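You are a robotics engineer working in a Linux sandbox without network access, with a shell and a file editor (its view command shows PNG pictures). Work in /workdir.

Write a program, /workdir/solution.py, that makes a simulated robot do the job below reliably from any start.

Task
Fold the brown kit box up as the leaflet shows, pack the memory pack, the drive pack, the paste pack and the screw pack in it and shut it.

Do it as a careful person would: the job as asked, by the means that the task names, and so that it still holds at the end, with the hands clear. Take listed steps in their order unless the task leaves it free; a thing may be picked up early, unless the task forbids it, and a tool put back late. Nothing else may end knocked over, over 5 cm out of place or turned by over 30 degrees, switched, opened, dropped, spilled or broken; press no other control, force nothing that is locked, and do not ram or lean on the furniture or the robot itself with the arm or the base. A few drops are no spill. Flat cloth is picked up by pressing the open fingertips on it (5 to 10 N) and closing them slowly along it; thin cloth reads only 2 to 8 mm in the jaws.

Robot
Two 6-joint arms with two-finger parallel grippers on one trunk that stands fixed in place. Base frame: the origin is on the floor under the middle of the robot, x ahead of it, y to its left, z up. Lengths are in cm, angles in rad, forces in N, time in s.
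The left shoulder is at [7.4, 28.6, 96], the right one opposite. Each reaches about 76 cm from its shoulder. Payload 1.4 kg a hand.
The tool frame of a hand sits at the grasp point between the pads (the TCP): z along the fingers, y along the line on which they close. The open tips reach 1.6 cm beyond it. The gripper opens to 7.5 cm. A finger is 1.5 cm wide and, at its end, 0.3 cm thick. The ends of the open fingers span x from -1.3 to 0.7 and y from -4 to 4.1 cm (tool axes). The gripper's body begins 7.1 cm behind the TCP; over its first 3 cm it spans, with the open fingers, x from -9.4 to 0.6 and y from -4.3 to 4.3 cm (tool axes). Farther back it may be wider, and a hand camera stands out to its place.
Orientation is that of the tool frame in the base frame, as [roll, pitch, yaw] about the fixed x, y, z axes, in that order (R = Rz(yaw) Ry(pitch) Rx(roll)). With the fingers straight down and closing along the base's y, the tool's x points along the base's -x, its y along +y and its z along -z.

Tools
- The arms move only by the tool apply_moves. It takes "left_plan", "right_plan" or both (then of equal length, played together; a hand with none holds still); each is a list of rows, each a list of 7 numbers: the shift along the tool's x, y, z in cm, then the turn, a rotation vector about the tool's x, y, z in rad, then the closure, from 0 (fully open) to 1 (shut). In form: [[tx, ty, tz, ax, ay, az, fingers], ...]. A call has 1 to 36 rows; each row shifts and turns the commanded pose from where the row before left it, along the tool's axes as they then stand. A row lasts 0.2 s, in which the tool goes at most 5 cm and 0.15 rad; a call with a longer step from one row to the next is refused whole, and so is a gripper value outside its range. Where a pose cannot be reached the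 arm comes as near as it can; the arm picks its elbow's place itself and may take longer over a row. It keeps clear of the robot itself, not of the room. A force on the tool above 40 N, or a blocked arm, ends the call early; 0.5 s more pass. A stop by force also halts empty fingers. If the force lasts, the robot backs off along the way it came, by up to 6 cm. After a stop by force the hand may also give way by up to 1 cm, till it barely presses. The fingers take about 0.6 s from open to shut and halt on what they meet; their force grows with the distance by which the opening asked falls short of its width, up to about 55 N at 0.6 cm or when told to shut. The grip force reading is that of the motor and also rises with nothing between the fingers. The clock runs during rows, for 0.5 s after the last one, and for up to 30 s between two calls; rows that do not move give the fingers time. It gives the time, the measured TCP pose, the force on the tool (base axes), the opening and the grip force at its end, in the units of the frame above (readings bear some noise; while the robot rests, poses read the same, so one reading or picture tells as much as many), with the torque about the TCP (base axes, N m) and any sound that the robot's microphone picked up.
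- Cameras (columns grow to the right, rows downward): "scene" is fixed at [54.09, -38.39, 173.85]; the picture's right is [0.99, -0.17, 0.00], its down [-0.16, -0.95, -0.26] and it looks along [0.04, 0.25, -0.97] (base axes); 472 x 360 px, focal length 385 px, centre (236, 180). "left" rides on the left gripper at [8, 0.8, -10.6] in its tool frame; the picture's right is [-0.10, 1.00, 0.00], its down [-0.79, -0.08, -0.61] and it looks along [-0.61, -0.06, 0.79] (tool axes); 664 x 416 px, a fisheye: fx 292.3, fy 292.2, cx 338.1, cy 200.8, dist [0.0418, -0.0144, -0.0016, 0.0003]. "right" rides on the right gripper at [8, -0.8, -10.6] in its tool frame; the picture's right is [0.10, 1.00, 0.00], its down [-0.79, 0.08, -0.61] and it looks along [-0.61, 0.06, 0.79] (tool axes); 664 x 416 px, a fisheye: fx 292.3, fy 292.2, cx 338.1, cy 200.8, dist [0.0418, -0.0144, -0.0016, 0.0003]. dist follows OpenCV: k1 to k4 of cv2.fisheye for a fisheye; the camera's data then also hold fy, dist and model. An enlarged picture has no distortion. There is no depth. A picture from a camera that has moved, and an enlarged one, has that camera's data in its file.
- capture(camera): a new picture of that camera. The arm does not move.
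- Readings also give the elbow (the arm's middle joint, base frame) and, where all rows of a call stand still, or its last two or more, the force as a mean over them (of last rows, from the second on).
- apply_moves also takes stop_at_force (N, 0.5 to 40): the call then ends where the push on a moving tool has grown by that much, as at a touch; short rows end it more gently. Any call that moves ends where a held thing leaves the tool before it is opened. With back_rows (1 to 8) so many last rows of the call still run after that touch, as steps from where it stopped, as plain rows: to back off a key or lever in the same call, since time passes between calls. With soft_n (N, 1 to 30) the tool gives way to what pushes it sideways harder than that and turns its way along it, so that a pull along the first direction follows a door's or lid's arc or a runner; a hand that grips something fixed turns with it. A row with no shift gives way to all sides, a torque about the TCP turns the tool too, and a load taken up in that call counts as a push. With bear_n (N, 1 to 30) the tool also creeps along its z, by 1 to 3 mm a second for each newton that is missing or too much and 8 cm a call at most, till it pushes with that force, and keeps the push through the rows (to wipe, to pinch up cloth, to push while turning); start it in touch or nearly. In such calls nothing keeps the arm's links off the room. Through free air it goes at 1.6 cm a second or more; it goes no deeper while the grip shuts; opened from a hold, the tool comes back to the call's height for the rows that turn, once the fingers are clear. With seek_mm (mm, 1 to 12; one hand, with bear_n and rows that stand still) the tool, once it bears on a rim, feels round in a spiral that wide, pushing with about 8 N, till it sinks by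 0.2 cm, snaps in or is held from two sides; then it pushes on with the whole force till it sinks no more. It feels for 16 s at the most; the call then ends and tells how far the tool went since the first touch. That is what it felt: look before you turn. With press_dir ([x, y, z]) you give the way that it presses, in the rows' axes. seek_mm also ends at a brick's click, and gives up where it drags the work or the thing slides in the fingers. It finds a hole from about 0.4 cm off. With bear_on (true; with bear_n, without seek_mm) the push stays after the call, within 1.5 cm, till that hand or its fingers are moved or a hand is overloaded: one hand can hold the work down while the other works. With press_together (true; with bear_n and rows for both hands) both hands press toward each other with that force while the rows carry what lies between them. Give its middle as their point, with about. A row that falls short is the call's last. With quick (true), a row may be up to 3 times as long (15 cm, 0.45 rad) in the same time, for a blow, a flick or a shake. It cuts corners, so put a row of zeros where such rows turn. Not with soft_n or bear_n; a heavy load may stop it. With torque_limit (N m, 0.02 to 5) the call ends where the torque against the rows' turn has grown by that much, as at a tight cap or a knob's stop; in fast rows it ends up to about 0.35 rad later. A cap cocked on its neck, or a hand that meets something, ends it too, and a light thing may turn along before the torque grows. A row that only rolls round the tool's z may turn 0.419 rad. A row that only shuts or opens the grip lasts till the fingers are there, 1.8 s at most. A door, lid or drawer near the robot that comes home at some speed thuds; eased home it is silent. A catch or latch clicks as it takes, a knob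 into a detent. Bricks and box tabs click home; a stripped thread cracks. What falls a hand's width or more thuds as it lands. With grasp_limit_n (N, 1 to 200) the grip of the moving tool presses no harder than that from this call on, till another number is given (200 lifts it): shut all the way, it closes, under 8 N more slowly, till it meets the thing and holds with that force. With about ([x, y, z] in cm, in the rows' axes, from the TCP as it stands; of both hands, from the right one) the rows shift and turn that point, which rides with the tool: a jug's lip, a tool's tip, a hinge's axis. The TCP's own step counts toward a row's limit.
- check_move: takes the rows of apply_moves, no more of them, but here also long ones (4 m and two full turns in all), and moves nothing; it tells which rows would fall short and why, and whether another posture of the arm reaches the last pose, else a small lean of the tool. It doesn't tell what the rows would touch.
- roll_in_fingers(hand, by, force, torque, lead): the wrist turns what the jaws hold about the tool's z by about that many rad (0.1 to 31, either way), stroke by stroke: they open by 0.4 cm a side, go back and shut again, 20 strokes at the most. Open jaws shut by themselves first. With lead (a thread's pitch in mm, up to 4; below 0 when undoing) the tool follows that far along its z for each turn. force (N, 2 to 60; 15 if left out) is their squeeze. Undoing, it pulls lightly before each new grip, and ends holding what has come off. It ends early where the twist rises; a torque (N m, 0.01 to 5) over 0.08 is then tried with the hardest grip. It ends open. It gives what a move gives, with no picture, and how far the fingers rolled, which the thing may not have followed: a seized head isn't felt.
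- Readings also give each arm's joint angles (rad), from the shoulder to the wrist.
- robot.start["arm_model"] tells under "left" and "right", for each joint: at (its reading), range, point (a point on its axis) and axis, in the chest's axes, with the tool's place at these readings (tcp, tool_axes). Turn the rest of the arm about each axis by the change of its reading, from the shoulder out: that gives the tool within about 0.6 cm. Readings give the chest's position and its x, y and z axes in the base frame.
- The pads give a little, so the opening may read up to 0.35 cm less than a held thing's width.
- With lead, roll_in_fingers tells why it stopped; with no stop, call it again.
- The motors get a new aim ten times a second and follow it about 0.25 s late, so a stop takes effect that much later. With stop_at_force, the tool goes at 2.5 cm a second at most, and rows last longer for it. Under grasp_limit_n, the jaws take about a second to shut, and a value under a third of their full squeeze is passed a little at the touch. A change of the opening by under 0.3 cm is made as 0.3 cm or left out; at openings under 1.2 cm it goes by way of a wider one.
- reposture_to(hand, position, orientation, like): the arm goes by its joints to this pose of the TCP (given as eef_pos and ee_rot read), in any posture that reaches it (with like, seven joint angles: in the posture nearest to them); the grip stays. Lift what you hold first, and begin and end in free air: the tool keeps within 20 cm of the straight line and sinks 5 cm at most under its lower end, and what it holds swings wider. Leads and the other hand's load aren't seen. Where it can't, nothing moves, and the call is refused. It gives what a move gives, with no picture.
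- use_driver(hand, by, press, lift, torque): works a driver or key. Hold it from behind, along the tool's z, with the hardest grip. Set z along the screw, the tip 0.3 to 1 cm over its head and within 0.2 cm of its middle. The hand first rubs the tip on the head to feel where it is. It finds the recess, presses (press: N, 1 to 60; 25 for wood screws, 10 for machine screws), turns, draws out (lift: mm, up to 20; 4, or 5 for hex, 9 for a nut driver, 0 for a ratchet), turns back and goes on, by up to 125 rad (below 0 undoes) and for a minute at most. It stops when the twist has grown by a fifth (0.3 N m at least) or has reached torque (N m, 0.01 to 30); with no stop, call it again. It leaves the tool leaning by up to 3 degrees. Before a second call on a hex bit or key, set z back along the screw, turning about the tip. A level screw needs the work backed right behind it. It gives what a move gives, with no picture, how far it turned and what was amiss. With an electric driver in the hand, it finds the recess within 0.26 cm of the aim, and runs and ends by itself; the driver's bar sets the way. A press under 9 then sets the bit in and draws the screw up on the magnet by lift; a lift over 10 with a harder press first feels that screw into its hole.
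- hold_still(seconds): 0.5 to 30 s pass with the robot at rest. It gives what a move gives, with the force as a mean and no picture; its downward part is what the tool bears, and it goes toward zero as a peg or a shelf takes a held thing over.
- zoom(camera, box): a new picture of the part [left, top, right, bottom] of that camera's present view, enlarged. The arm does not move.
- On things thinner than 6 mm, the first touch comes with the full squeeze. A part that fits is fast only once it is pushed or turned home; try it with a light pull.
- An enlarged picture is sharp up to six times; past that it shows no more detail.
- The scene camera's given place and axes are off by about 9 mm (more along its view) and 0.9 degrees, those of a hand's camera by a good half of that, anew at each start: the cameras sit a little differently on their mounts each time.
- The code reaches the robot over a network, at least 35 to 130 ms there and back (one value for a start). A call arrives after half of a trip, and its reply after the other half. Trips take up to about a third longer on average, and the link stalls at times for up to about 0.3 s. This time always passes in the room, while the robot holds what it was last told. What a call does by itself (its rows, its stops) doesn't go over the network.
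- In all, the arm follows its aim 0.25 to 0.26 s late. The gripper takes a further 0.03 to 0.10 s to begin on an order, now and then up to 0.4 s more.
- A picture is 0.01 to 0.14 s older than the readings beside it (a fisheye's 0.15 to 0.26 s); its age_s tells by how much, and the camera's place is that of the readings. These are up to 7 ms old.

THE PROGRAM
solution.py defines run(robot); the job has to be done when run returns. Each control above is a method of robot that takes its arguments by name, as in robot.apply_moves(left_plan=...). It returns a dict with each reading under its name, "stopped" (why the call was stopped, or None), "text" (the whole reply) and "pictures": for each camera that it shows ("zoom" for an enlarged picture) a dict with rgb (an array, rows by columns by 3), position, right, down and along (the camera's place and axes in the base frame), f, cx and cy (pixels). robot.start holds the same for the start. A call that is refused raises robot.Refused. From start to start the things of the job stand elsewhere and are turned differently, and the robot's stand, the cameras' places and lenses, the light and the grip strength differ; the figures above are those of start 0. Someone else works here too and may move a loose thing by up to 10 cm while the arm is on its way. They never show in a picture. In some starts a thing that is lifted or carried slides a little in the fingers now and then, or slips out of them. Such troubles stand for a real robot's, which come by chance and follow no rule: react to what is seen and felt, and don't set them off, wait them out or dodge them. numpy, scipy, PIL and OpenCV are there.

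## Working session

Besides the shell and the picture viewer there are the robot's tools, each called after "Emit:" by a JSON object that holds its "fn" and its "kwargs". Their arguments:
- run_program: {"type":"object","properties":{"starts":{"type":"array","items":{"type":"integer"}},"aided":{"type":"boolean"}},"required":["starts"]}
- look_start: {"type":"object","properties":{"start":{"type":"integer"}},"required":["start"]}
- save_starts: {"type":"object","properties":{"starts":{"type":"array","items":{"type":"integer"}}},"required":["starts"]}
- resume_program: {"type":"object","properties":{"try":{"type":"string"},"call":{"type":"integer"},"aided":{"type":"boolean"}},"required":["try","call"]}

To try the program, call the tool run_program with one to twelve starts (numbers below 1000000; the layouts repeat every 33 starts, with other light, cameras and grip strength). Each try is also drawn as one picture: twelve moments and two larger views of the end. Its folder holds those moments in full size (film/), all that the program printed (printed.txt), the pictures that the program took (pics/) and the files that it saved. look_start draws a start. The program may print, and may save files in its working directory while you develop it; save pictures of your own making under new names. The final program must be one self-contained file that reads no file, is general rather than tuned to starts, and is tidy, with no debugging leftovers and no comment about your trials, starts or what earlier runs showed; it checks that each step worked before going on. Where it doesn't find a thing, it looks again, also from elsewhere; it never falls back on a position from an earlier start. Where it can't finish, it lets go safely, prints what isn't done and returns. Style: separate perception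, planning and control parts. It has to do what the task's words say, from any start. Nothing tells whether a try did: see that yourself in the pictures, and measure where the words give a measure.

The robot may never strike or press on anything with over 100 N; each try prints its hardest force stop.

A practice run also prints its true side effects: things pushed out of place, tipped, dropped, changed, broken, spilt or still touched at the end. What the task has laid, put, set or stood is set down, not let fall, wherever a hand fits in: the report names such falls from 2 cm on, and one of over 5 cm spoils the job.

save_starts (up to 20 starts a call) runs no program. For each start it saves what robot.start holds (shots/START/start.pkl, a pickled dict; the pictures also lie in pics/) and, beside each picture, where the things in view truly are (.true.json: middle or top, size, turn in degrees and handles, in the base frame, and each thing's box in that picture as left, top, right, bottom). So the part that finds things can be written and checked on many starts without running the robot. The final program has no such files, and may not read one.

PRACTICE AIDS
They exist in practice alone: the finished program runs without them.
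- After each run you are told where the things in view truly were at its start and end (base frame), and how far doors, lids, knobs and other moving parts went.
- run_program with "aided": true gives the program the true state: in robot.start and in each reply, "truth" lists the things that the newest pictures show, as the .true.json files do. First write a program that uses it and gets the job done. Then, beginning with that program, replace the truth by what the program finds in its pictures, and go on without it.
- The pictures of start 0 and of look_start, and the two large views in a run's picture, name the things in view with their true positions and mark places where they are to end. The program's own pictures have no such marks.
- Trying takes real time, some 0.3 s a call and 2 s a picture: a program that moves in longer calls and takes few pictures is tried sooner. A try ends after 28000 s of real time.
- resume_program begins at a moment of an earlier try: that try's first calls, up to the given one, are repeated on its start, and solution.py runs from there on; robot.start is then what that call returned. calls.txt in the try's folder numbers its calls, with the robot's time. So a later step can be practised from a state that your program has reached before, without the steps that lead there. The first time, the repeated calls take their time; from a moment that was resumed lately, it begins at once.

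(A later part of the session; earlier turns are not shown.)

```bash
cd /workdir; cat src/50_control* src/55_skills*
```

```text
# ======================================================================== control: the arms

class Stuck(Exception):
    """A step could not be carried out."""


class Arm(ArmModel):
    """One arm: where it is, and what it was last told."""

    def __init__(self, side):
        super().__init__(side)
        self.moving = np.zeros(6)
        self.bias = np.array([0, -0.003, 0, 0, 0, 0])
        self.q = self.width = self.aim = self.goal = self.load = None

    def read(self, reply):
        self.q = np.array(reply[self.side + "_joint angles"])[[0, 1, 3, 4, 5, 6]]
        self.width = reply[self.side + "_grip_width"]

    @property
    def rest(self):
        return self.q - PLAY * self.moving

    @property
    def pose(self):
        return self.pose_at(self.rest)

    @property
    def miss(self):
        """How far the working point of the hand is from where it was sent."""
        return spot(self.pose, self.goal.at) - spot(self.goal.pose, self.goal.at)

    def felt(self):
        """The force that the hand exerts, from how far the joints trail their aims."""
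        trail = inverse(self.side, self.aim)[0] - self.q - self.bias - self.moving * FRICTION
        spread = np.array([0.002, 0.004, 0.004, 0.004, 0.003, 0.003])
        model = levers(self.side, self.q, self.goal.at) / (STIFFNESS * spread)[:, None]
        return np.linalg.lstsq(model, trail / spread, rcond=None)[0]

    def aims_for(self, stops, counts, by_joints):
        """Aims and openings that lead through the stops, allowing for friction and the wanted forces."""
        last = self.goal
        x = self.joints_for(last.pose) if np.any(last.force) else self.rest
        aims, run = [], np.zeros(6)
        for stop, count in zip(stops, counts):
            q0, q1 = self.joints_for(last.pose), self.joints_for(stop.pose)
            for s in np.arange(1, count + 1) / count:
                q = q0 + s * (q1 - q0) if by_joints else self.joints_for(blend(last.pose, stop.pose, s))
                mix = Way(None, *(np.add(a, s * np.subtract(b, a)) for a, b in zip(last[1:], stop[1:])))
                step = q - x
                moves = np.abs(step) > 0.001
                run = np.where(moves, np.where(np.sign(step) == self.moving, run, 0) + np.abs(step), run)
                self.moving = np.where(moves, np.sign(step), self.moving)
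                x = np.where(moves, q, x)
                aim = x + lead(self.side, q, mix) + self.bias + self.moving * (FRICTION + PLAY)
                aims.append((forward(self.side, np.clip(aim, Q_LOW + 0.003, Q_HIGH - 0.003)), mix.width))
            last = stop
        self.goal = last
        return aims, x, run

    def rows_to(self, T, width, parts):
        start, rows = self.aim, []
        for share in np.arange(1, parts + 1) / parts:
            now = blend(start, T, share)
            D, self.aim = inv(self.aim) @ now, now
            rows.append([*D[:3, 3].tolist(), *turn_vec(D[:3, :3]).tolist(), float(np.clip(1 - width / OPEN, 0, 1))])
        return rows


class Rig:
    """Both arms, moved along ways given in true base coordinates."""

    def __init__(self, robot):
        self.robot = robot
        self.arms = {side: Arm(side) for side in SIDES}
        self.heard = ""
        self.read(robot.start)
        for arm in self.arms.values():
            arm.aim, arm.goal = forward(arm.side, arm.q), Way(arm.pose)

    def __getitem__(self, side):
        return self.arms[side]

    def read(self, reply):
        for arm in self.arms.values():
            arm.read(reply)
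        self.heard += " ".join(re.findall(r"heard: (.*)", reply.get("text", "")))
        return reply

    def recalibrated(self):
        for arm in self.arms.values():
            arm.goal = arm.goal._replace(pose=arm.pose)

    def follow(self, ways, step=1.0, turn_step=0.07, by_joints=False, free=False, **options):
        """Moves the hands through their lists of stops together. Tells whether they got through."""
        counts = []
        for i in range(len(next(iter(ways.values())))):
            count = 1
            for side, stops in ways.items():
                last = stops[i - 1] if i else self[side].goal
                far, angle = gap(last.pose, stops[i].pose)
                count = max(count, far / step, angle / turn_step, norm(stops[i].force - last.force) / 4)
            counts.append(int(np.ceil(count * (1.4 if by_joints else 1))))
        plans = {side: self[side].aims_for(stops, counts, by_joints) for side, stops in ways.items()}
        if not self.send({side: plan[0] for side, plan in plans.items()}, **options):
            return False
        if free:
            for side, (_, q, run) in plans.items():
                arm = self[side]
                if np.abs(q - arm.rest).max() > 0.03:
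                    self.anchor(side)
                    return False
                arm.bias = arm.bias + np.where(run > 0.008, 0.3 * np.clip(q - arm.rest, -0.01, 0.01), 0)
        return True

    def move(self, side, *stops, **options):
        return self.follow({side: list(stops)}, **options)

    def send(self, aims, **options):
        """Plays the aims as rows. Tells whether the hands got to the last one."""
        count, done = len(next(iter(aims.values()))), 0
        while done < count:
            rows, sources = {side: [] for side in aims}, []
            for i in range(done, count):
                gaps = [gap(self[side].aim, aims[side][i][0]) for side in aims]
                parts = int(np.ceil(max(max(far / 4.8, angle / 0.14, 0.001) for far, angle in gaps)))
                if sources and len(sources) + parts > 36:
                    break
                sources += [i] * parts
                for side in aims:
                    rows[side] += self[side].rows_to(*aims[side][i], parts)
            reply = self.read(self.robot.apply_moves(**{side + "_plan": rows[side] for side in rows}, **options))
            done = sources[-1] + 1
            if reply["stopped"] or "out of reach" in reply["text"]:
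                goals = {side: self[side].goal for side in aims}
                for side in SIDES:
                    if side in aims:
                        self.anchor(side)
                    elif reply["stopped"]:
                        self.command(side, self[side].aim)
                lost = re.search(r"row (\d+).*left the tool", reply["text"])
                if not lost or any(self[side].load is not None for side in aims):
                    return False
                done = min(sources[int(lost[1]) - 1] + 1, count - 1 + (len(sources) == 1))
                for side in aims:
                    self[side].goal = goals[side]
        return True

    def command(self, side, T):
        """Tells the arm its pose anew; a stop may have changed it."""
        arm = self[side]
        try:
            self.read(self.robot.reposture_to(
                hand=side, position=T[:3, 3].tolist(), like=np.insert(inverse(side, T)[0], 2, 0).tolist(),
                orientation=Rotation.from_matrix(T[:3, :3]).as_euler("xyz").tolist()))
            arm.aim = T
        except self.robot.Refused:
            arm.aim = forward(side, arm.q)

    def anchor(self, side):
        """Lets the arm rest where it is."""
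        arm = self[side]
        self.command(side, forward(side, np.clip(arm.q + arm.bias, Q_LOW + 0.003, Q_HIGH - 0.003)))
        arm.goal = Way(arm.pose, arm.goal.width, at=arm.goal.at)

    def push_through(self, side, stops, most=6.0, **options):
        """Follows the stops one by one, adding up to `most` newtons where the fingertip strays from them."""
        arm, extra = self[side], np.zeros(3)
        for stop in stops:
            for _ in range(3):
                if not self.move(side, stop._replace(force=stop.force + extra), **options):
                    return False
                lever = levers(side, arm.q, stop.at)
                give = 100 * lever.T @ (lever / STIFFNESS[:, None]) + 0.12 * np.eye(3)
                extra = extra - 0.9 * np.linalg.solve(give, arm.miss)
                spent = norm(extra) > most
                extra *= min(1, most / norm(extra))
                if norm(arm.miss) < 0.5 or spent:
                    break
            trace("~", arm)
        return True

    def settle(self, side, within=0.15):
        arm = self[side]
        for _ in range(3):
            if norm(arm.miss) > within:
                self.move(side, arm.goal, free=True)

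    def grip(self, side, width, **options):
        arm = self[side]
        arm.goal = arm.goal._replace(width=width)
        return self.send({side: [(arm.aim, width)]}, **options)

    def travel(self, room, side, way):
        """Takes the hand through free air to a stop. Tells whether there was a way."""
        arm = self[side]
        for _ in range(3):
            route = find_route(arm, self[OTHER[side]], room, arm.joints_for(arm.goal.pose), arm.joints_for(way.pose),
                               max(arm.width, way.width))
            if route is None:
                return False
            stops = [way._replace(pose=arm.pose_at(q)) for q in route[:-1]] + [way]
            if self.move(side, *stops, by_joints=True, free=True, step=4.5, turn_step=0.13):
                return True
        return False

    def park(self, room, side):
        way = park_way(side, self[side].goal.width)
        return gap(self[side].pose, way.pose)[0] < 3 or self.travel(room, side, way)


# ======================================================================== control: carrying out strokes

PACE = {"near": 0.7, "touch": 0.5, "load": 0.6, "prise": 1.0, "under": 1.1, "press": 0.8, "drag": 1.2, "over": 0.9, "down": 0.6,
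        "home": 0.5, "away": 1.5, "roll": 1.0, "in": 0.6}


def bring(rig, room, ways):
    """Takes the hands through free air to their stops, parking a hand that is in the way."""
    for order, parked in ((list(ways), []), (list(ways), [OTHER[side] for side in ways][:1]), (list(ways)[::-1], SIDES)):
        for side in parked:
            rig.park(room, side)
        if all(rig.travel(room, side, ways[side]) for side in order):
            return
    raise Stuck("no free way for the arms")


def press(rig, side, stops):
    rig.settle(side, 0.25)
    if not rig.move(side, *stops[1:], step=0.8):
        rig.move(side, stops[-1]._replace(force=0.7 * stops[-1].force), step=0.8)
    trace("hold", rig[side])


def let_up(rig, side, stops):
    rig.move(side, *stops[-2::-1], step=0.8)


def carry_out(rig, room, plan, dwell, in_place):
    """Does a planned step, if the box is still in place when the first hand gets there. Tells whether it was."""
    side, helper = plan.side, OTHER[plan.side]
    arm, first = rig[side], next(iter(plan.parts.values()))[0]
    angles, scoops = room.angles, "under" in plan.parts
    early = plan.tip or (not scoops and plan.hold)
    if not plan.hold:
        rig.park(room, helper)
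        bring(rig, room, {side: first})
    elif plan.tip or (early and "tipped" in plan.pressed):
        rig.park(room, side)
        bring(rig, room, {helper: early[0]})
    else:
        bring(rig, room, {helper: plan.hold[0], side: first})
    if not in_place(helper if plan.hold else side):
        return False
    if early:
        press(rig, helper, early)
        room.angles = tipped(angles) if plan.tip else plan.pressed
    through = gap(arm.goal.pose, first.pose)[0] < 0.1 or rig.travel(room, side, first)
    room.angles = angles
    holding = early
    if through:
        rig.settle(side)
        offset = np.zeros(3)
        for name, part in plan.parts.items():
            if through or name in ("open", "away"):
                if name == "in":
                    let_up(rig, helper, holding)
                    holding = None
                if name in ("grip", "open"):
                    rig.grip(side, part[0].width)
                elif name in ("over", "in"):
                    through = rig.push_through(side, part, step=PACE[name])
                else:
                    through &= rig.move(side, *[shifted(way, offset) for way in part], step=PACE[name])
                if name == "touch":
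                    offset[2] += np.clip(arm.miss[2], -0.6, 0.6)
                if name == "load":
                    offset[:2] += np.clip(arm.miss[:2], -1, 1)
                if name in ("over", "roll", "home") and dwell and not (name == "over" and "home" in plan.parts):
                    rig.read(rig.robot.hold_still(seconds=dwell))
                trace(name, arm)
                if name == "under":
                    if plan.tip:
                        let_up(rig, helper, plan.tip)
                        through &= rig.travel(room, helper, plan.hold[0])
                        trace("rests", arm)
                    holding = through and plan.hold
                    if holding:
                        press(rig, helper, plan.hold)
    if holding:
        let_up(rig, helper, holding)
    trace("through" if through else "NOT THROUGH", arm)
    return True


def act(rig, room, hands, in_place):
    """Takes one hand or both through their named lists of stops together, if the work is still in place."""
    for side in SIDES:
        if side not in hands:
            rig.park(room, side)
    bring(rig, room, {side: parts["near"][0] for side, parts in hands.items()})
    if not in_place(next(iter(hands))):
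        return False
    through = True
    for name in next(iter(hands.values())):
        if name in ("grip", "open"):
            for side, parts in hands.items():
                rig.grip(side, parts[name][0].width)
        elif through or name == "away":
            through &= rig.follow({side: parts[name] for side, parts in hands.items()}, step=PACE[name])
    trace("through" if through else "NOT THROUGH", rig[next(iter(hands))])
    return True


PACK_SQUEEZE = 10


def holds(arm, name):
    return abs(arm.width - PACKS[name][1]) < 0.8


def pick_up(rig, side, name, at, grip):
    """Takes the pack that lies at this pose and lifts it. Tells whether the jaws hold it."""
    arm, way = rig[side], placed(at, grip._replace(width=grip.width + 1.0))
    rig.move(side, shifted(way, 1.6 * UP), way, step=PACE["near"], free=True)
    rig.settle(side)
    rig.grip(side, 0.0, grasp_limit_n=PACK_SQUEEZE)
    if holds(arm, name):
        arm.load = apply(inv(grip.pose), block_points(PACKS[name], 2.5) * [1, 1, -1])
        rig.move(side, shifted(arm.goal, PICK_HEIGHT * UP), step=PACE["near"])
    trace("picked %.2f" % arm.width, arm)
    return holds(arm, name)


def set_down(rig, side, at, grip):
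    """Lowers the held pack to this pose till it bears, and lets go."""
    way = placed(at, grip._replace(width=0.0))
    rig.move(side, shifted(way, 2.3 * UP), step=PACE["near"], free=True)
    rig.settle(side)
    rig.move(side, way, way._replace(force=-2 * UP), step=PACE["touch"])
    trace("set %.2f" % rig[side].width, rig[side])
    let_go(rig, side, grip.width, CARRY_HEIGHT)


def let_go(rig, side, width, rise):
    arm = rig[side]
    arm.load = None
    rig.grip(side, width, grasp_limit_n=200)
    rig.move(side, shifted(unloaded(arm.goal), rise * UP), step=PACE["near"])
```

```bash
cd /workdir; cat src/57_looking* src/60_job*; cat x/spy.py
```

```text
# ======================================================================== control: looking

class Eyes:
    """Takes the pictures and keeps the room's model up to date."""

    def __init__(self, rig, room):
        self.rig, self.room = rig, room
        self.scene, self.fixes, self.looks, self.alarmed = None, [], 0, False

    def capture(self, *cameras):
        robot = self.rig.robot
        self.rig.read(robot.hold_still(seconds=0.5))
        return [View(robot.capture(camera=camera)["pictures"][camera], self.rig.arms.get(camera)) for camera in cameras]

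    def close_up(self, centre, half):
        """An enlarged picture of the scene camera around a point."""
        (column, row), (height, width) = self.scene.project(centre), self.scene.warm.shape
        rows = min(half * self.scene.lens["f"] / norm(centre - self.scene.eye), height / 2)
        size = np.array([rows * width / height, rows])
        middle = np.clip([column, row], size, [width, height] - size)
        view = View(self.rig.robot.zoom(camera="scene", box=[*(middle - size).tolist(), *(middle + size).tolist()])["pictures"]["zoom"])
        view.pose = self.scene.pose
        return view

    def view(self, points, variant=0):
        """Takes the hands to where they see these points, and their pictures from there."""
        ways = paired_viewpoints(self.rig, self.room, points, variant)
        with suppress(Stuck):
            bring(self.rig, self.room, {side: way for side, way in ways.items() if self.rig[side].load is None})
        return self.capture(*SIDES)

    def find_blank(self):
        """Finds the flat blank and a first measure of the arms' errors; gives the pictures."""
        rig, room = self.rig, self.room
        first = [View(picture, rig.arms.get(name)) for name, picture in rig.robot.start.get("pictures", {}).items()]
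        for attempt in range(3):
            for side in SIDES:
                rig.park(room, side)
            views = self.capture("scene")
            if attempt or len(first) < 3:
                first = self.view(pose([32 + 8 * attempt, 10, TABLE])[None, :3, 3] + card_points(FLAT), attempt)
            views += [view for view in first if view.arm]
            box = locate(views, Sighting(pose([40, 10, TABLE]), FLAT), rad(np.arange(0, 360, 5)), 45).box
            fixes = [(view, *fix) for view in views for fix in [resect(view, box, (1.5, 0.05))] if fix]
            if fixes:
                self.fixes = [fix for fix in fixes if fix[0].arm]
                room.box = adjust(self.fixes, rig, box)
                return views
        raise Stuck("the box was not found")

    def chart(self, views):
        """Finds the packs and their tray, and maps what else stands on the table."""
        room, self.scene = self.room, views[0]
        fix = resect(self.scene, room.box, (0.9, 0.016))
        if fix:
            self.scene.pose = room.box @ fix[0]
        rough = [find_pack(views[:3], name, pose([50, -10, TABLE + TRAY_FLOOR + 0.9]), 45) for name in ("paste", "memory")]
        rough = [T[:3, 3] for T in rough if T is not None]
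        if not rough:
            raise Stuck("the packs were not found")
        close = [self.close_up(np.mean(rough, 0), 19)] + views[1:]
        packs = {name: find_pack(close, name, pose(np.mean(rough, 0)), 19) for name in PACKS}
        room.packs = {name: T for name, T in packs.items() if T is not None}
        room.tray = tray_under(room.packs)
        room.table, room.taken, room.fixed = map_table(views, room.box, room.tray)
        room.take_stock()

    def survey(self):
        """Measures the arms' errors on the flat blank, and maps the table."""
        rig, room = self.rig, self.room
        views = self.find_blank()
        self.chart(views)
        for side in SIDES:
            rig.park(room, OTHER[side])
            for way in varied_viewpoints(rig[side], room, 8):
                if rig.travel(room, side, way):
                    view, = self.capture(side)
                    fix = resect(view, room.box, (1.5, 0.05))
                    if fix:
                        views.append(view)
                        self.fixes.append((view, *fix))
                        room.box = adjust(self.fixes, rig, room.box)
                        rig.recalibrated()
        self.chart(views)
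        return views

    def follow_box(self, *guesses):
        """Looks at the box, from elsewhere too if need be, and takes over its pose and folds."""
        room, views = self.room, []
        room.box, room.angles = guesses[0]
        room.maybe = [guess.angles for guess in guesses[1:]]
        for variant in range(4):
            views += self.view(apply(room.box, card_points(room.angles)), self.looks % 5 * bool(variant) + variant)
            score, found = track(views, guesses)
            trace_look(views, guesses, found, score)
            if score > 0.24:
                break
        else:
            raise Stuck("the box was lost from sight")
        self.looks += 1
        (room.box, room.angles), room.maybe = found, []

    def box_in_place(self, views):
        """Whether the pictures show the box where it was last seen. The answer is no only once in a row."""
        known = Sighting(self.room.box, self.room.angles)
        found = fit(views, known, (20, 12, 6, 4), 1, 2, CALIBRATED)[0]
        score, count = panel_scores(views, found).sum(1)
        trace_check(views, known, found, score, count)
        self.alarmed = not self.alarmed and (remoteness(found.box, known.box) > 1.2 or score < 0.1 * count - 3)
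        return not self.alarmed

    def tray_in_place(self, views):
        seen = find_tray(views, self.room.tray)
        self.alarmed = not self.alarmed and seen is not None and remoteness(seen, self.room.tray) > 1.5
        return not self.alarmed

    def follow_tray(self, guess):
        """Looks for the tray near this pose and for the packs that are not in the box. Tells how far off it stood."""
        room, views = self.room, []
        room.packs.update({name: guess @ inv(room.tray) @ room.packs[name] for name in room.on_tray()})
        room.tray = guess
        room.take_stock()
        for variant in range(3):
            views += self.view(apply(guess, TRAY_RIM), variant) + [self.close_up(guess[:3, 3], 26)]
            tray = find_tray(views, guess)
            if tray is not None:
                break
        else:
            raise Stuck("the tray was lost from sight")
        riding, room.tray = room.on_tray(), tray
        for name in list(room.packs):
            self.follow_pack(name, tray @ inv(guess) @ room.packs[name] if name in riding else room.packs[name], views)
        room.take_stock()
        trace_packs(views)

    def follow_pack(self, name, guess, views=()):
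        """Finds a pack near this pose or anywhere else, and notes whether it is in the box."""
        room, views = self.room, list(views)
        seen = find_pack(views, name, guess, 2.5)
        for variant in range(4):
            if seen is None:
                around = guess if variant < 2 else pose([42, -5 + 15 * (variant - 2), TABLE + 1])
                views += self.view(apply(around, block_points(np.array([14, 14, 1]), 3)), variant)
                views.append(self.close_up(around[:3, 3], 25))
                seen = find_pack(views, name, guess, 14 + 12 * variant)
        if seen is None:
            raise Stuck(f"the {name} pack was lost from sight")
        room.packs.pop(name, None)
        room.packed.pop(name, None)
        if (np.abs(spot(inv(room.box), seen[:3, 3])[:2]) < [8.5, 5.5]).all():
            room.packed[name] = inv(room.box) @ seen
            room.packed[name][2, 3] = CARD + PACKS[name][2] / 2
        else:
            room.packs[name] = seen
            seen[2, 3] = TABLE + PACKS[name][2] / 2 + TRAY_FLOOR * (name in room.on_tray())


# ======================================================================== the job

EASY_CARRY = 4.0


class Job:
    def __init__(self, robot):
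        self.rig, self.room = Rig(robot), Room()
        self.eyes = Eyes(self.rig, self.room)
        self.tries, self.tray_home = Counter(), None

    @property
    def sighting(self):
        return Sighting(self.room.box, self.room.angles)

    def box_in_place(self, side):
        return self.eyes.box_in_place(self.eyes.capture(side))

    def count(self, title, most=6):
        self.tries[title] += 1
        if self.tries[title] > most:
            raise Stuck("could not " + title)

    def move_box(self, target):
        """Takes the box toward the target. Tells whether there was a way."""
        before, found = self.sighting, move_plan(self.rig, self.room, target)
        if found:
            trace_move(target, *found)
            moved = act(self.rig, self.room, found[1], self.box_in_place)
            self.eyes.follow_box(*[before._replace(box=found[0])] * moved, before)
        return bool(found)

    def prepare(self, tasks):
        """Picks the task that suits the box's pose best, moves the box if a better pose is at hand, and plans the task."""
        rig, room = self.rig, self.room
        rates = [rating(rig, task.step(room)) for task in tasks]
        cost, task, rate = min(((rate(room.box), task, rate) for task, rate in zip(tasks, rates)), key=lambda option: option[0])
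        if cost > task.good:
            least, target = find_station(rig, room, rate, task.station, task.good)
            for count in range(7):
                if cost < least + 0.4 + 0.15 * count or target is None or not self.move_box(target):
                    break
                cost = rating(rig, task.step(room))(room.box)
        return task, task.step(room).plan(rig, room.box)

    def attempt(self, tasks):
        task, plan = self.prepare(tasks)
        self.count(task.title)
        trace_task(task, plan)
        before = self.sighting
        done = bool(plan) and carry_out(self.rig, self.room, plan, task.dwell, self.box_in_place)
        self.eyes.follow_box(*[before._replace(angles={**before.angles, **task.result})] * done, before)

    def fold(self):
        while self.room.angles["front"] < 75:
            self.rig.heard = ""
            self.attempt(wall_tasks(self.room.angles))
        self.room.angles.update(TUCKED)
        while self.rig.heard.count("click") < 2 and self.tries[SEAT_TASK.title] < 2:
            self.attempt([SEAT_TASK])
        while cover_tasks(self.room.angles):
            self.attempt(cover_tasks(self.room.angles))

    def slide_tray(self, targets):
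        """Slides the tray to the first of these poses that a hand can take it to. Tells whether there was one."""
        rig, room, eyes = self.rig, self.room, self.eyes
        room.take_stock(skip=["tray", *room.on_tray()])
        target, hands = next(((T, hands) for T in targets() for hands in [tray_plan(rig, room, T)] if hands), (None, None))
        room.take_stock()
        if hands:
            trace_tray(target, hands)
            if self.tray_home is None:
                self.tray_home = room.tray
            moved = act(rig, room, hands, lambda side: eyes.tray_in_place(eyes.capture(side)))
            eyes.follow_tray(target if moved else room.tray)
        return bool(hands)

    def plan_carry(self, name):
        """Plans a pack's way into the box; the tray or else the box is brought nearer if it has none."""
        rig, room = self.rig, self.room

        def plan(box):
            room.take_stock(skip=[name])
            carry = Packing(rig, room, name).plan(box)
            room.take_stock()
            return carry

        if plan(room.box).cost > EASY_CARRY and name in room.on_tray() and self.tries["slide the tray"] < 4:
            self.tries["slide the tray"] += 1
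            self.slide_tray(lambda: tray_places(rig, room))
        if name in room.packs and plan(room.box).side is None:
            target = find_station(rig, room, lambda box: plan(box).cost, room.box, EASY_CARRY)[1]
            for _ in range(3):
                if target is not None and plan(room.box).side is None:
                    self.move_box(target)
        return plan(room.box)

    def stow(self, name):
        """One try at laying a pack in its berth; ends with a look at where the pack is."""
        rig, room, eyes = self.rig, self.room, self.eyes
        _, side, grip, target = carry = self.plan_carry(name)
        trace_carry(name, carry)
        if side is None:
            return eyes.follow_tray(room.tray)
        rig.park(room, OTHER[side])
        known = room.pack_pose(name)
        bring(rig, room, {side: shifted(placed(known, grip._replace(width=OPEN if name in room.packs else grip.width + 1)),
                                        PICK_HEIGHT * UP)})
        source = find_pack(eyes.capture(side), name, known, 2)
        trace_pack("near", name, source, known)
        if source is None and not self.tries["pack the " + name] % 2:
            source = known
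        if source is None or gap(source, known)[1] > 0.25:
            eyes.follow_pack(name, known)
            return eyes.follow_tray(room.tray)
        room.take_stock(skip=[name])
        guess = self.deliver(name, source, carry) if pick_up(rig, side, name, source, grip) else source
        if rig[side].goal.width == 0:
            let_go(rig, side, grip.width + 1, 2)
        eyes.follow_pack(name, guess, eyes.capture(side))
        trace_pack("laid", name, room.pack_pose(name), guess)
        room.take_stock()

    def deliver(self, name, source, carry):
        """Takes a held pack to its berth, or back if there is no way. Gives the pose at which to look for it."""
        rig, room, eyes = self.rig, self.room, self.eyes
        _, side, grip, target = carry
        for _ in range(2):
            goal = room.box @ target
            arrived = rig.travel(room, side, shifted(placed(goal, grip._replace(width=0.0)), CARRY_HEIGHT * UP))
            views = eyes.capture(side)
            if not (arrived and holds(rig[side], name)) or eyes.box_in_place(views):
                break
            eyes.follow_box(self.sighting)
        if holds(rig[side], name):
            meant = rig[side].pose @ inv(grip.pose)
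            seen = find_pack(views, name, meant, 3)
            trace_pack("held", name, seen, meant)
            slid = 0 if seen is None else (inv(meant) @ seen)[0, 3]
            if not arrived:
                goal = source
                rig.travel(room, side, shifted(placed(goal, grip._replace(width=0.0)), PICK_HEIGHT * UP))
            set_down(rig, side, goal @ pose([np.clip(slid, -0.4, 0.4) - slid, 0, 0]), grip)
        return goal

    def next_pack(self):
        """A pack that lies badly in the box and has had few tries, or else the next one that waits."""
        room = self.room
        astray = [name for name, T in room.packed.items() if self.tries["pack the " + name] < 3 and not lies_well(name, T, room.packs)]
        return next(iter(astray + [name for name in LAYOUT if name in room.packs]), None)

    def pack(self):
        self.eyes.follow_tray(self.room.tray)
        for name in iter(self.next_pack, None):
            self.count("pack the " + name)
            self.stow(name)

    def return_tray(self):
        room, home = self.room, self.tray_home
        while home is not None and (np.array(gap(room.tray, home)) > [2, rad(10)]).any():
            self.count("put the tray back")
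            self.slide_tray(lambda: [blend(room.tray, home, share) for share in (1, 0.9, 0.7, 0.5)])

    def shut(self):
        while self.room.angles["back"] + self.room.angles["lid"] < 170:
            self.attempt([SHUT_TASK])

import pickle,time
np.set_printoptions(precision=2,suppress=True,linewidth=170)
TRUE_NAME={'front':'front wall','top':'wall top','inner':'inner wall','back':'back wall','lid':'lid','flap':'lid flap','sideL':'left side','sideR':'right side','earL':'left front ear','earR':'right front ear','heelL':'left back ear','heelR':'right back ear','wingL':'left lid wing','wingR':'right lid wing'}
class Spy:
    def __init__(s,robot):
        s.r=robot; s.start=robot.start; s.Refused=robot.Refused; s.truth={}; s.t=0; s.n=0; s.focus=(); s.take(robot.start)
    def take(s,r):
        s.t=r.get('t',s.t); s.last=r
        for t in r.get('truth',[]) or []: s.truth[t['name'].replace('brown kit box ','')]=t
    def __getattr__(s,name):
        def call(**kw):
            try: r=getattr(s.r,name)(**kw)
            except s.Refused as e: log('  . REFUSED',name,str(e)[:100]); raise
            old=s.truth.get('brown kit box'); s.take(r); s.n+=1; new=s.truth.get('brown kit box')
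            if old and (norm(np.subtract(old['centre'],new['centre'])[:2])>1 or abs(old['yaw']-new['yaw'])>4): log('  JUMP',s.n,name,[k for k in kw][:2],old['centre'],old['yaw'],'->',new['centre'],new['yaw'])
            if name in('apply_moves','reposture_to','hold_still'):
                odd=[l for l in r['text'].split('\n') if l and not l.startswith(('t:','left_','right_','chest','left joints','right joints','stops so far'))]
                if odd: log('  !!',s.t,s.n,str(odd)[2:150].replace('the commanded pose is now the measured one','').replace('out of reach, approached as far as the arm can','OOR'))
                if 'other arm' in r['text']:
                    with open('armarm.txt','a') as f: print(repr((s.n,r['left_joint angles'],r['right_joint angles'],r['left_grip_width'],r['right_grip_width'],odd)),file=f)
            return r
        return call
    def box(s):
        b=s.truth['brown kit box']; return pose([*b['centre'][:2],74],rz(np.radians(b['yaw'])))
    def angles(s):
        a={n:s.truth[TRUE_NAME[n]]['now'] if TRUE_NAME[n] in s.truth else 0. for n in HINGES}
        seen=[t['name'][14:] for t in s.last.get('truth',[]) or []]
        if 'lid' in seen and 'back wall' not in seen and not s.truth['brown kit box']['tilt']:
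            p=spot(inv(s.box()),s.truth['lid']['pivot']); a['back']=np.degrees(np.arctan2(p[2]-.14,p[1]-6.16))
        return a
    def say(s,*names):
        b=s.truth['brown kit box']
        return f"[{b['centre'][0]},{b['centre'][1]},{b['yaw']:.0f}"+(f" TILT{b['tilt']}" if b['tilt'] else '')+'] '+' '.join(f"{k}={v:.0f}" for k,v in s.angles().items() if abs(v)>1.5 and (not names or k in names))
def scene_at(spy,p,half):
    if not hasattr(scene_at,'c'): scene_at.c=spy.start.get('pictures',{}).get('scene') or spy.capture(camera='scene')['pictures']['scene']
    c=scene_at.c; d=np.asarray(p)-c['position'];z=d@c['along'];u=c['cx']+c['f']*(d@c['right'])/z;v=c['cy']+c['f']*(d@c['down'])/z;h=half*c['f']/z
    return spy.zoom(camera='scene',box=[float(x) for x in(max(0,u-h*1.3),max(0,v-h),min(472,u+h*1.3),min(360,v+h))])
CAL={0: {'left': [0.007, -0.0118, 0.0042, 0.0602, -0.0042, -0.015, 1.7726, 0.3076, -0.4436, -0.207, 0.0277, -0.025, -0.0017, 0.0004, 0.0021], 'right': [-0.0158, -0.0143, 0.007, 0.005, -0.0115, 0.0174, -0.0397, 0.2711, -0.1185, -0.4584, 0.2258, -0.3472, 0.0007, 0.0008, 0.0041]}, 9: {'left': [0.0002, -0.0171, 0.0109, -0.0198, 0.0222, -0.0137, 0.0078, -0.3492, 0.0386, 0.1447, 0.4, 0.1203, -0.0097, -0.0019, -0.0013], 'right': [0.0079, -0.0133, 0.0028, 0.0323, 0.0258, 0.0589, 1.1338, -0.2319, -0.2032, -0.1028, -0.0909, -0.7378, 0.0009, -0.009, -0.0026]}, 20: {'left': [0.0115, -0.0235, 0.0162, 0.057, 0.0467, 0.0521, 1.9381, -0.6013, -0.4282, -0.087, 0.1868, -0.0783, -0.0006, 0.003, 0.0005], 'right': [0.0055, -0.0124, -0.0031, 0.0374, 0.0492, 0.0161, 0.4564, 0.3793, -0.314, -0.8678, 0.1001, 0.8943, -0.0002, -0.0016, 0.0035]}}
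SPY=[None]
def log(*a):
    with open('log.txt','a') as f: print(*a,file=f)
QUIET=["down","home",'hold','near','away','under','rests','touch','load','through','~','over','in','prise','grip','open','roll','drag']
fs=lambda v:','.join('%.1f'%x for x in v)
def xya(T): return np.r_[T[:2,3],np.degrees(heading(T))]
def trace(name,arm):
    s=SPY[0]; B=s.job.room.box[:3,:3].T
    log(('  . ' if name in QUIET else '  ')+f'{name} m {fs(B@arm.miss)} f {fs(B@arm.felt())}',s.say(*getattr(s,'focus',())) if s.truth else '')
def pack_views(views): return [({**v.lens,'rgb':cv2.imencode('.png',v.lens['rgb'])[1]},v.arm and v.arm.side,v.pose,v.arm and pivot(v)) for v in views]
def true_sighting():
    s=SPY[0]; return Sighting(s.gauge@s.box(),s.angles())
def trace_look(views,guesses,found,score):
    s=SPY[0]; t=None
    if s.truth:
        t=true_sighting(); d=xya(inv(t.box)@found.box)
        log(f' look{s.n} {score:.2f} d {fs(d)}',s.say(),'| ERR',' '.join(f'{k}{found.angles[k]-t.angles[k]:+.0f}' for k in HINGES if abs(found.angles[k]-t.angles[k])>3))
    else: log(f' look{s.n} {score:.2f} [{fs(xya(found.box))}]',' '.join(f'{k}={v:.0f}' for k,v in found.angles.items() if abs(v)>2))
    pickle.dump((pack_views(views),[tuple(g) for g in guesses],tuple(found),t and tuple(t)),open(f'look_{s.n:04}.pkl','wb'))
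def trace_check(views,known,found,score,count):
    s=SPY[0]; log(f'  . check{s.n} {score:.0f}/{count:.0f} d {fs(xya(inv(known.box)@found.box))}')
    pickle.dump((pack_views(views),[tuple(known)],tuple(found),s.truth and tuple(true_sighting())),open(f'check_{s.n:04}.pkl','wb'))
def trace_move(target,goal,hands):
    room=SPY[0].job.room
    log('move',fs(xya(target)),'via',fs(xya(goal)),'pinch' if 'grip' in list(hands.values())[0] else 'press',{k[0]:spot(inv(room.box)@v['drag'][0].pose,v['drag'][0].at)[:2].round().tolist() for k,v in hands.items()})
def trace_task(task,p):
    s=SPY[0]; room=s.job.room; s.focus=tuple(task.result)
    if not p: return log('TASK',task.title,'NO PLAN')
    h=p.hold and p.hold[-1]
    log('TASK',task.title,p.side,f'cost {p.cost:.1f} z',fs(room.box[:3,:3].T@list(p.parts.values())[0][0].pose[:3,2]),h and 'hold '+fs([*spot(inv(room.box)@h.pose,h.at)[:2],h.force[2]]),f't={s.t:.0f} real={time.time()-s.t0:.0f}')
def true_pack(name):
    s=SPY[0]; t=s.truth.get(name+' pack'); return t and s.gauge@pose(t['centre'],rz(rad(t['yaw'])))
def pdiff(A,B):
    if A is None or B is None: return '-'
    D=inv(B)@A; return fs([*D[:3,3],np.degrees(wrap(2*heading(D))/2)])
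def trace_packs(views):
    s=SPY[0]; r=s.job.room; t=s.truth.get('goods tray')
    log(f' tray{s.n}',fs(xya(r.tray)),t and (t['centre'],t['yaw']),' | '.join(k[0]+' '+pdiff(T,true_pack(k)) for k,T in r.packs.items()))
    pickle.dump((pack_views(views),r.tray,r.packs),open(f'tray_{s.n:04}.pkl','wb'))
def trace_pack(tag,name,T,guess=None):
    s=SPY[0]; t=true_pack(name); log(f'  {tag}{s.n}',name,'seen-true',pdiff(T,t),'true-guess',pdiff(t,guess),'seen-guess',pdiff(T,guess),'tilt',t is not None and s.truth[name+' pack']['tilt'])
def trace_tray(target,hands):
    r=SPY[0].job.room; log('TRAY',fs(xya(r.tray)),'->',fs(xya(target)),{k[0]:(spot(inv(r.tray)@v['drag'][0].pose,v['drag'][0].at)[:2].round().tolist(),fs(v['drag'][0].pose[:3,2])) for k,v in hands.items()})
def trace_carry(name,c):
    s=SPY[0]; log('CARRY',name,c.side,f'{c.cost:.1f}',c.side and (fs(spot(c.grip.pose,c.grip.at)),fs(c.grip.pose[:3,2])),f't={s.t:.0f} real={time.time()-s.t0:.0f}')
def save_state(tag=None):
    s=SPY[0]; j=s.job; tag=tag or s.n
    scene=j.eyes.scene and (j.eyes.scene.lens,j.eyes.scene.pose)
    pickle.dump((s.n,{k:dict(a.__dict__,goal=tuple(a.goal)) for k,a in j.rig.arms.items()},s.truth,s.gauge,j.room.__dict__,scene,j.tries,(j.rig.heard,j.tray_home)),open(f'state_{tag}.pkl','wb')); log('# state',tag,'call',s.n)
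def begin(robot,run=None,tag=None,assist=True):
    spy=Spy(robot); SPY[0]=spy; spy.t0=time.time(); spy.gauge=np.eye(4); job=spy.job=Job(spy)
    if run:
        spy.n,A,truth,spy.gauge,room,scene,job.tries,h=pickle.load(open(f'/workdir/runs/{run}/state_{tag}.pkl','rb'))
        job.rig.heard,job.tray_home=(h,None) if isinstance(h,str) else h
        for k,d in A.items(): job.rig[k].__dict__.update(d,goal=Way(*d['goal']))
        spy.truth=truth; spy.take(spy.start); job.room.__dict__.update(room); job.eyes.scene=View(scene[0]); job.eyes.scene.pose=scene[1]
    survey,follow,attempt=job.eyes.survey,job.eyes.follow_box,job.attempt
    def survey2():
        views=survey()
        if spy.truth: spy.gauge=job.room.box@inv(spy.box())
        log('survey',len(views),'views; gauge',fs(xya(spy.gauge)),'box',fs(xya(job.room.box)),list(job.room.packs),f'real={time.time()-spy.t0:.0f}')
        pickle.dump(dict(room=job.room.__dict__,errors={k:job.rig[k].errors for k in SIDES},truth=spy.truth,views=pack_views(views)),open('survey.pkl','wb'))
    def follow2(*g):
        try: follow(*g)
        except Stuck:
            if not(assist and spy.truth): raise
            log('  ASSIST lost'); job.room.maybe=[]
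        if assist and spy.truth:
            t=true_sighting(); r=job.room
            if remoteness(t.box,r.box)>1.5: log('  ASSIST pose'); r.box=t.box
            bad={k:v for k,v in t.angles.items() if abs(v-r.angles[k])>8 and k in loose_folds(r.angles)}
            if bad: log('  ASSIST',list(bad)); r.angles={**r.angles,**bad}
    def attempt2(tasks):
        save_state(); attempt(tasks)
    stow=job.stow
    def stow2(name):
        save_state(); stow(name)
    job.stow=stow2
    job.eyes.survey,job.eyes.follow_box,job.attempt=survey2,follow2,attempt2
    return spy,job
def guarded(f):
    import traceback
    try: f()
    except Exception: log(traceback.format_exc()[-900:]); print('failed')
```

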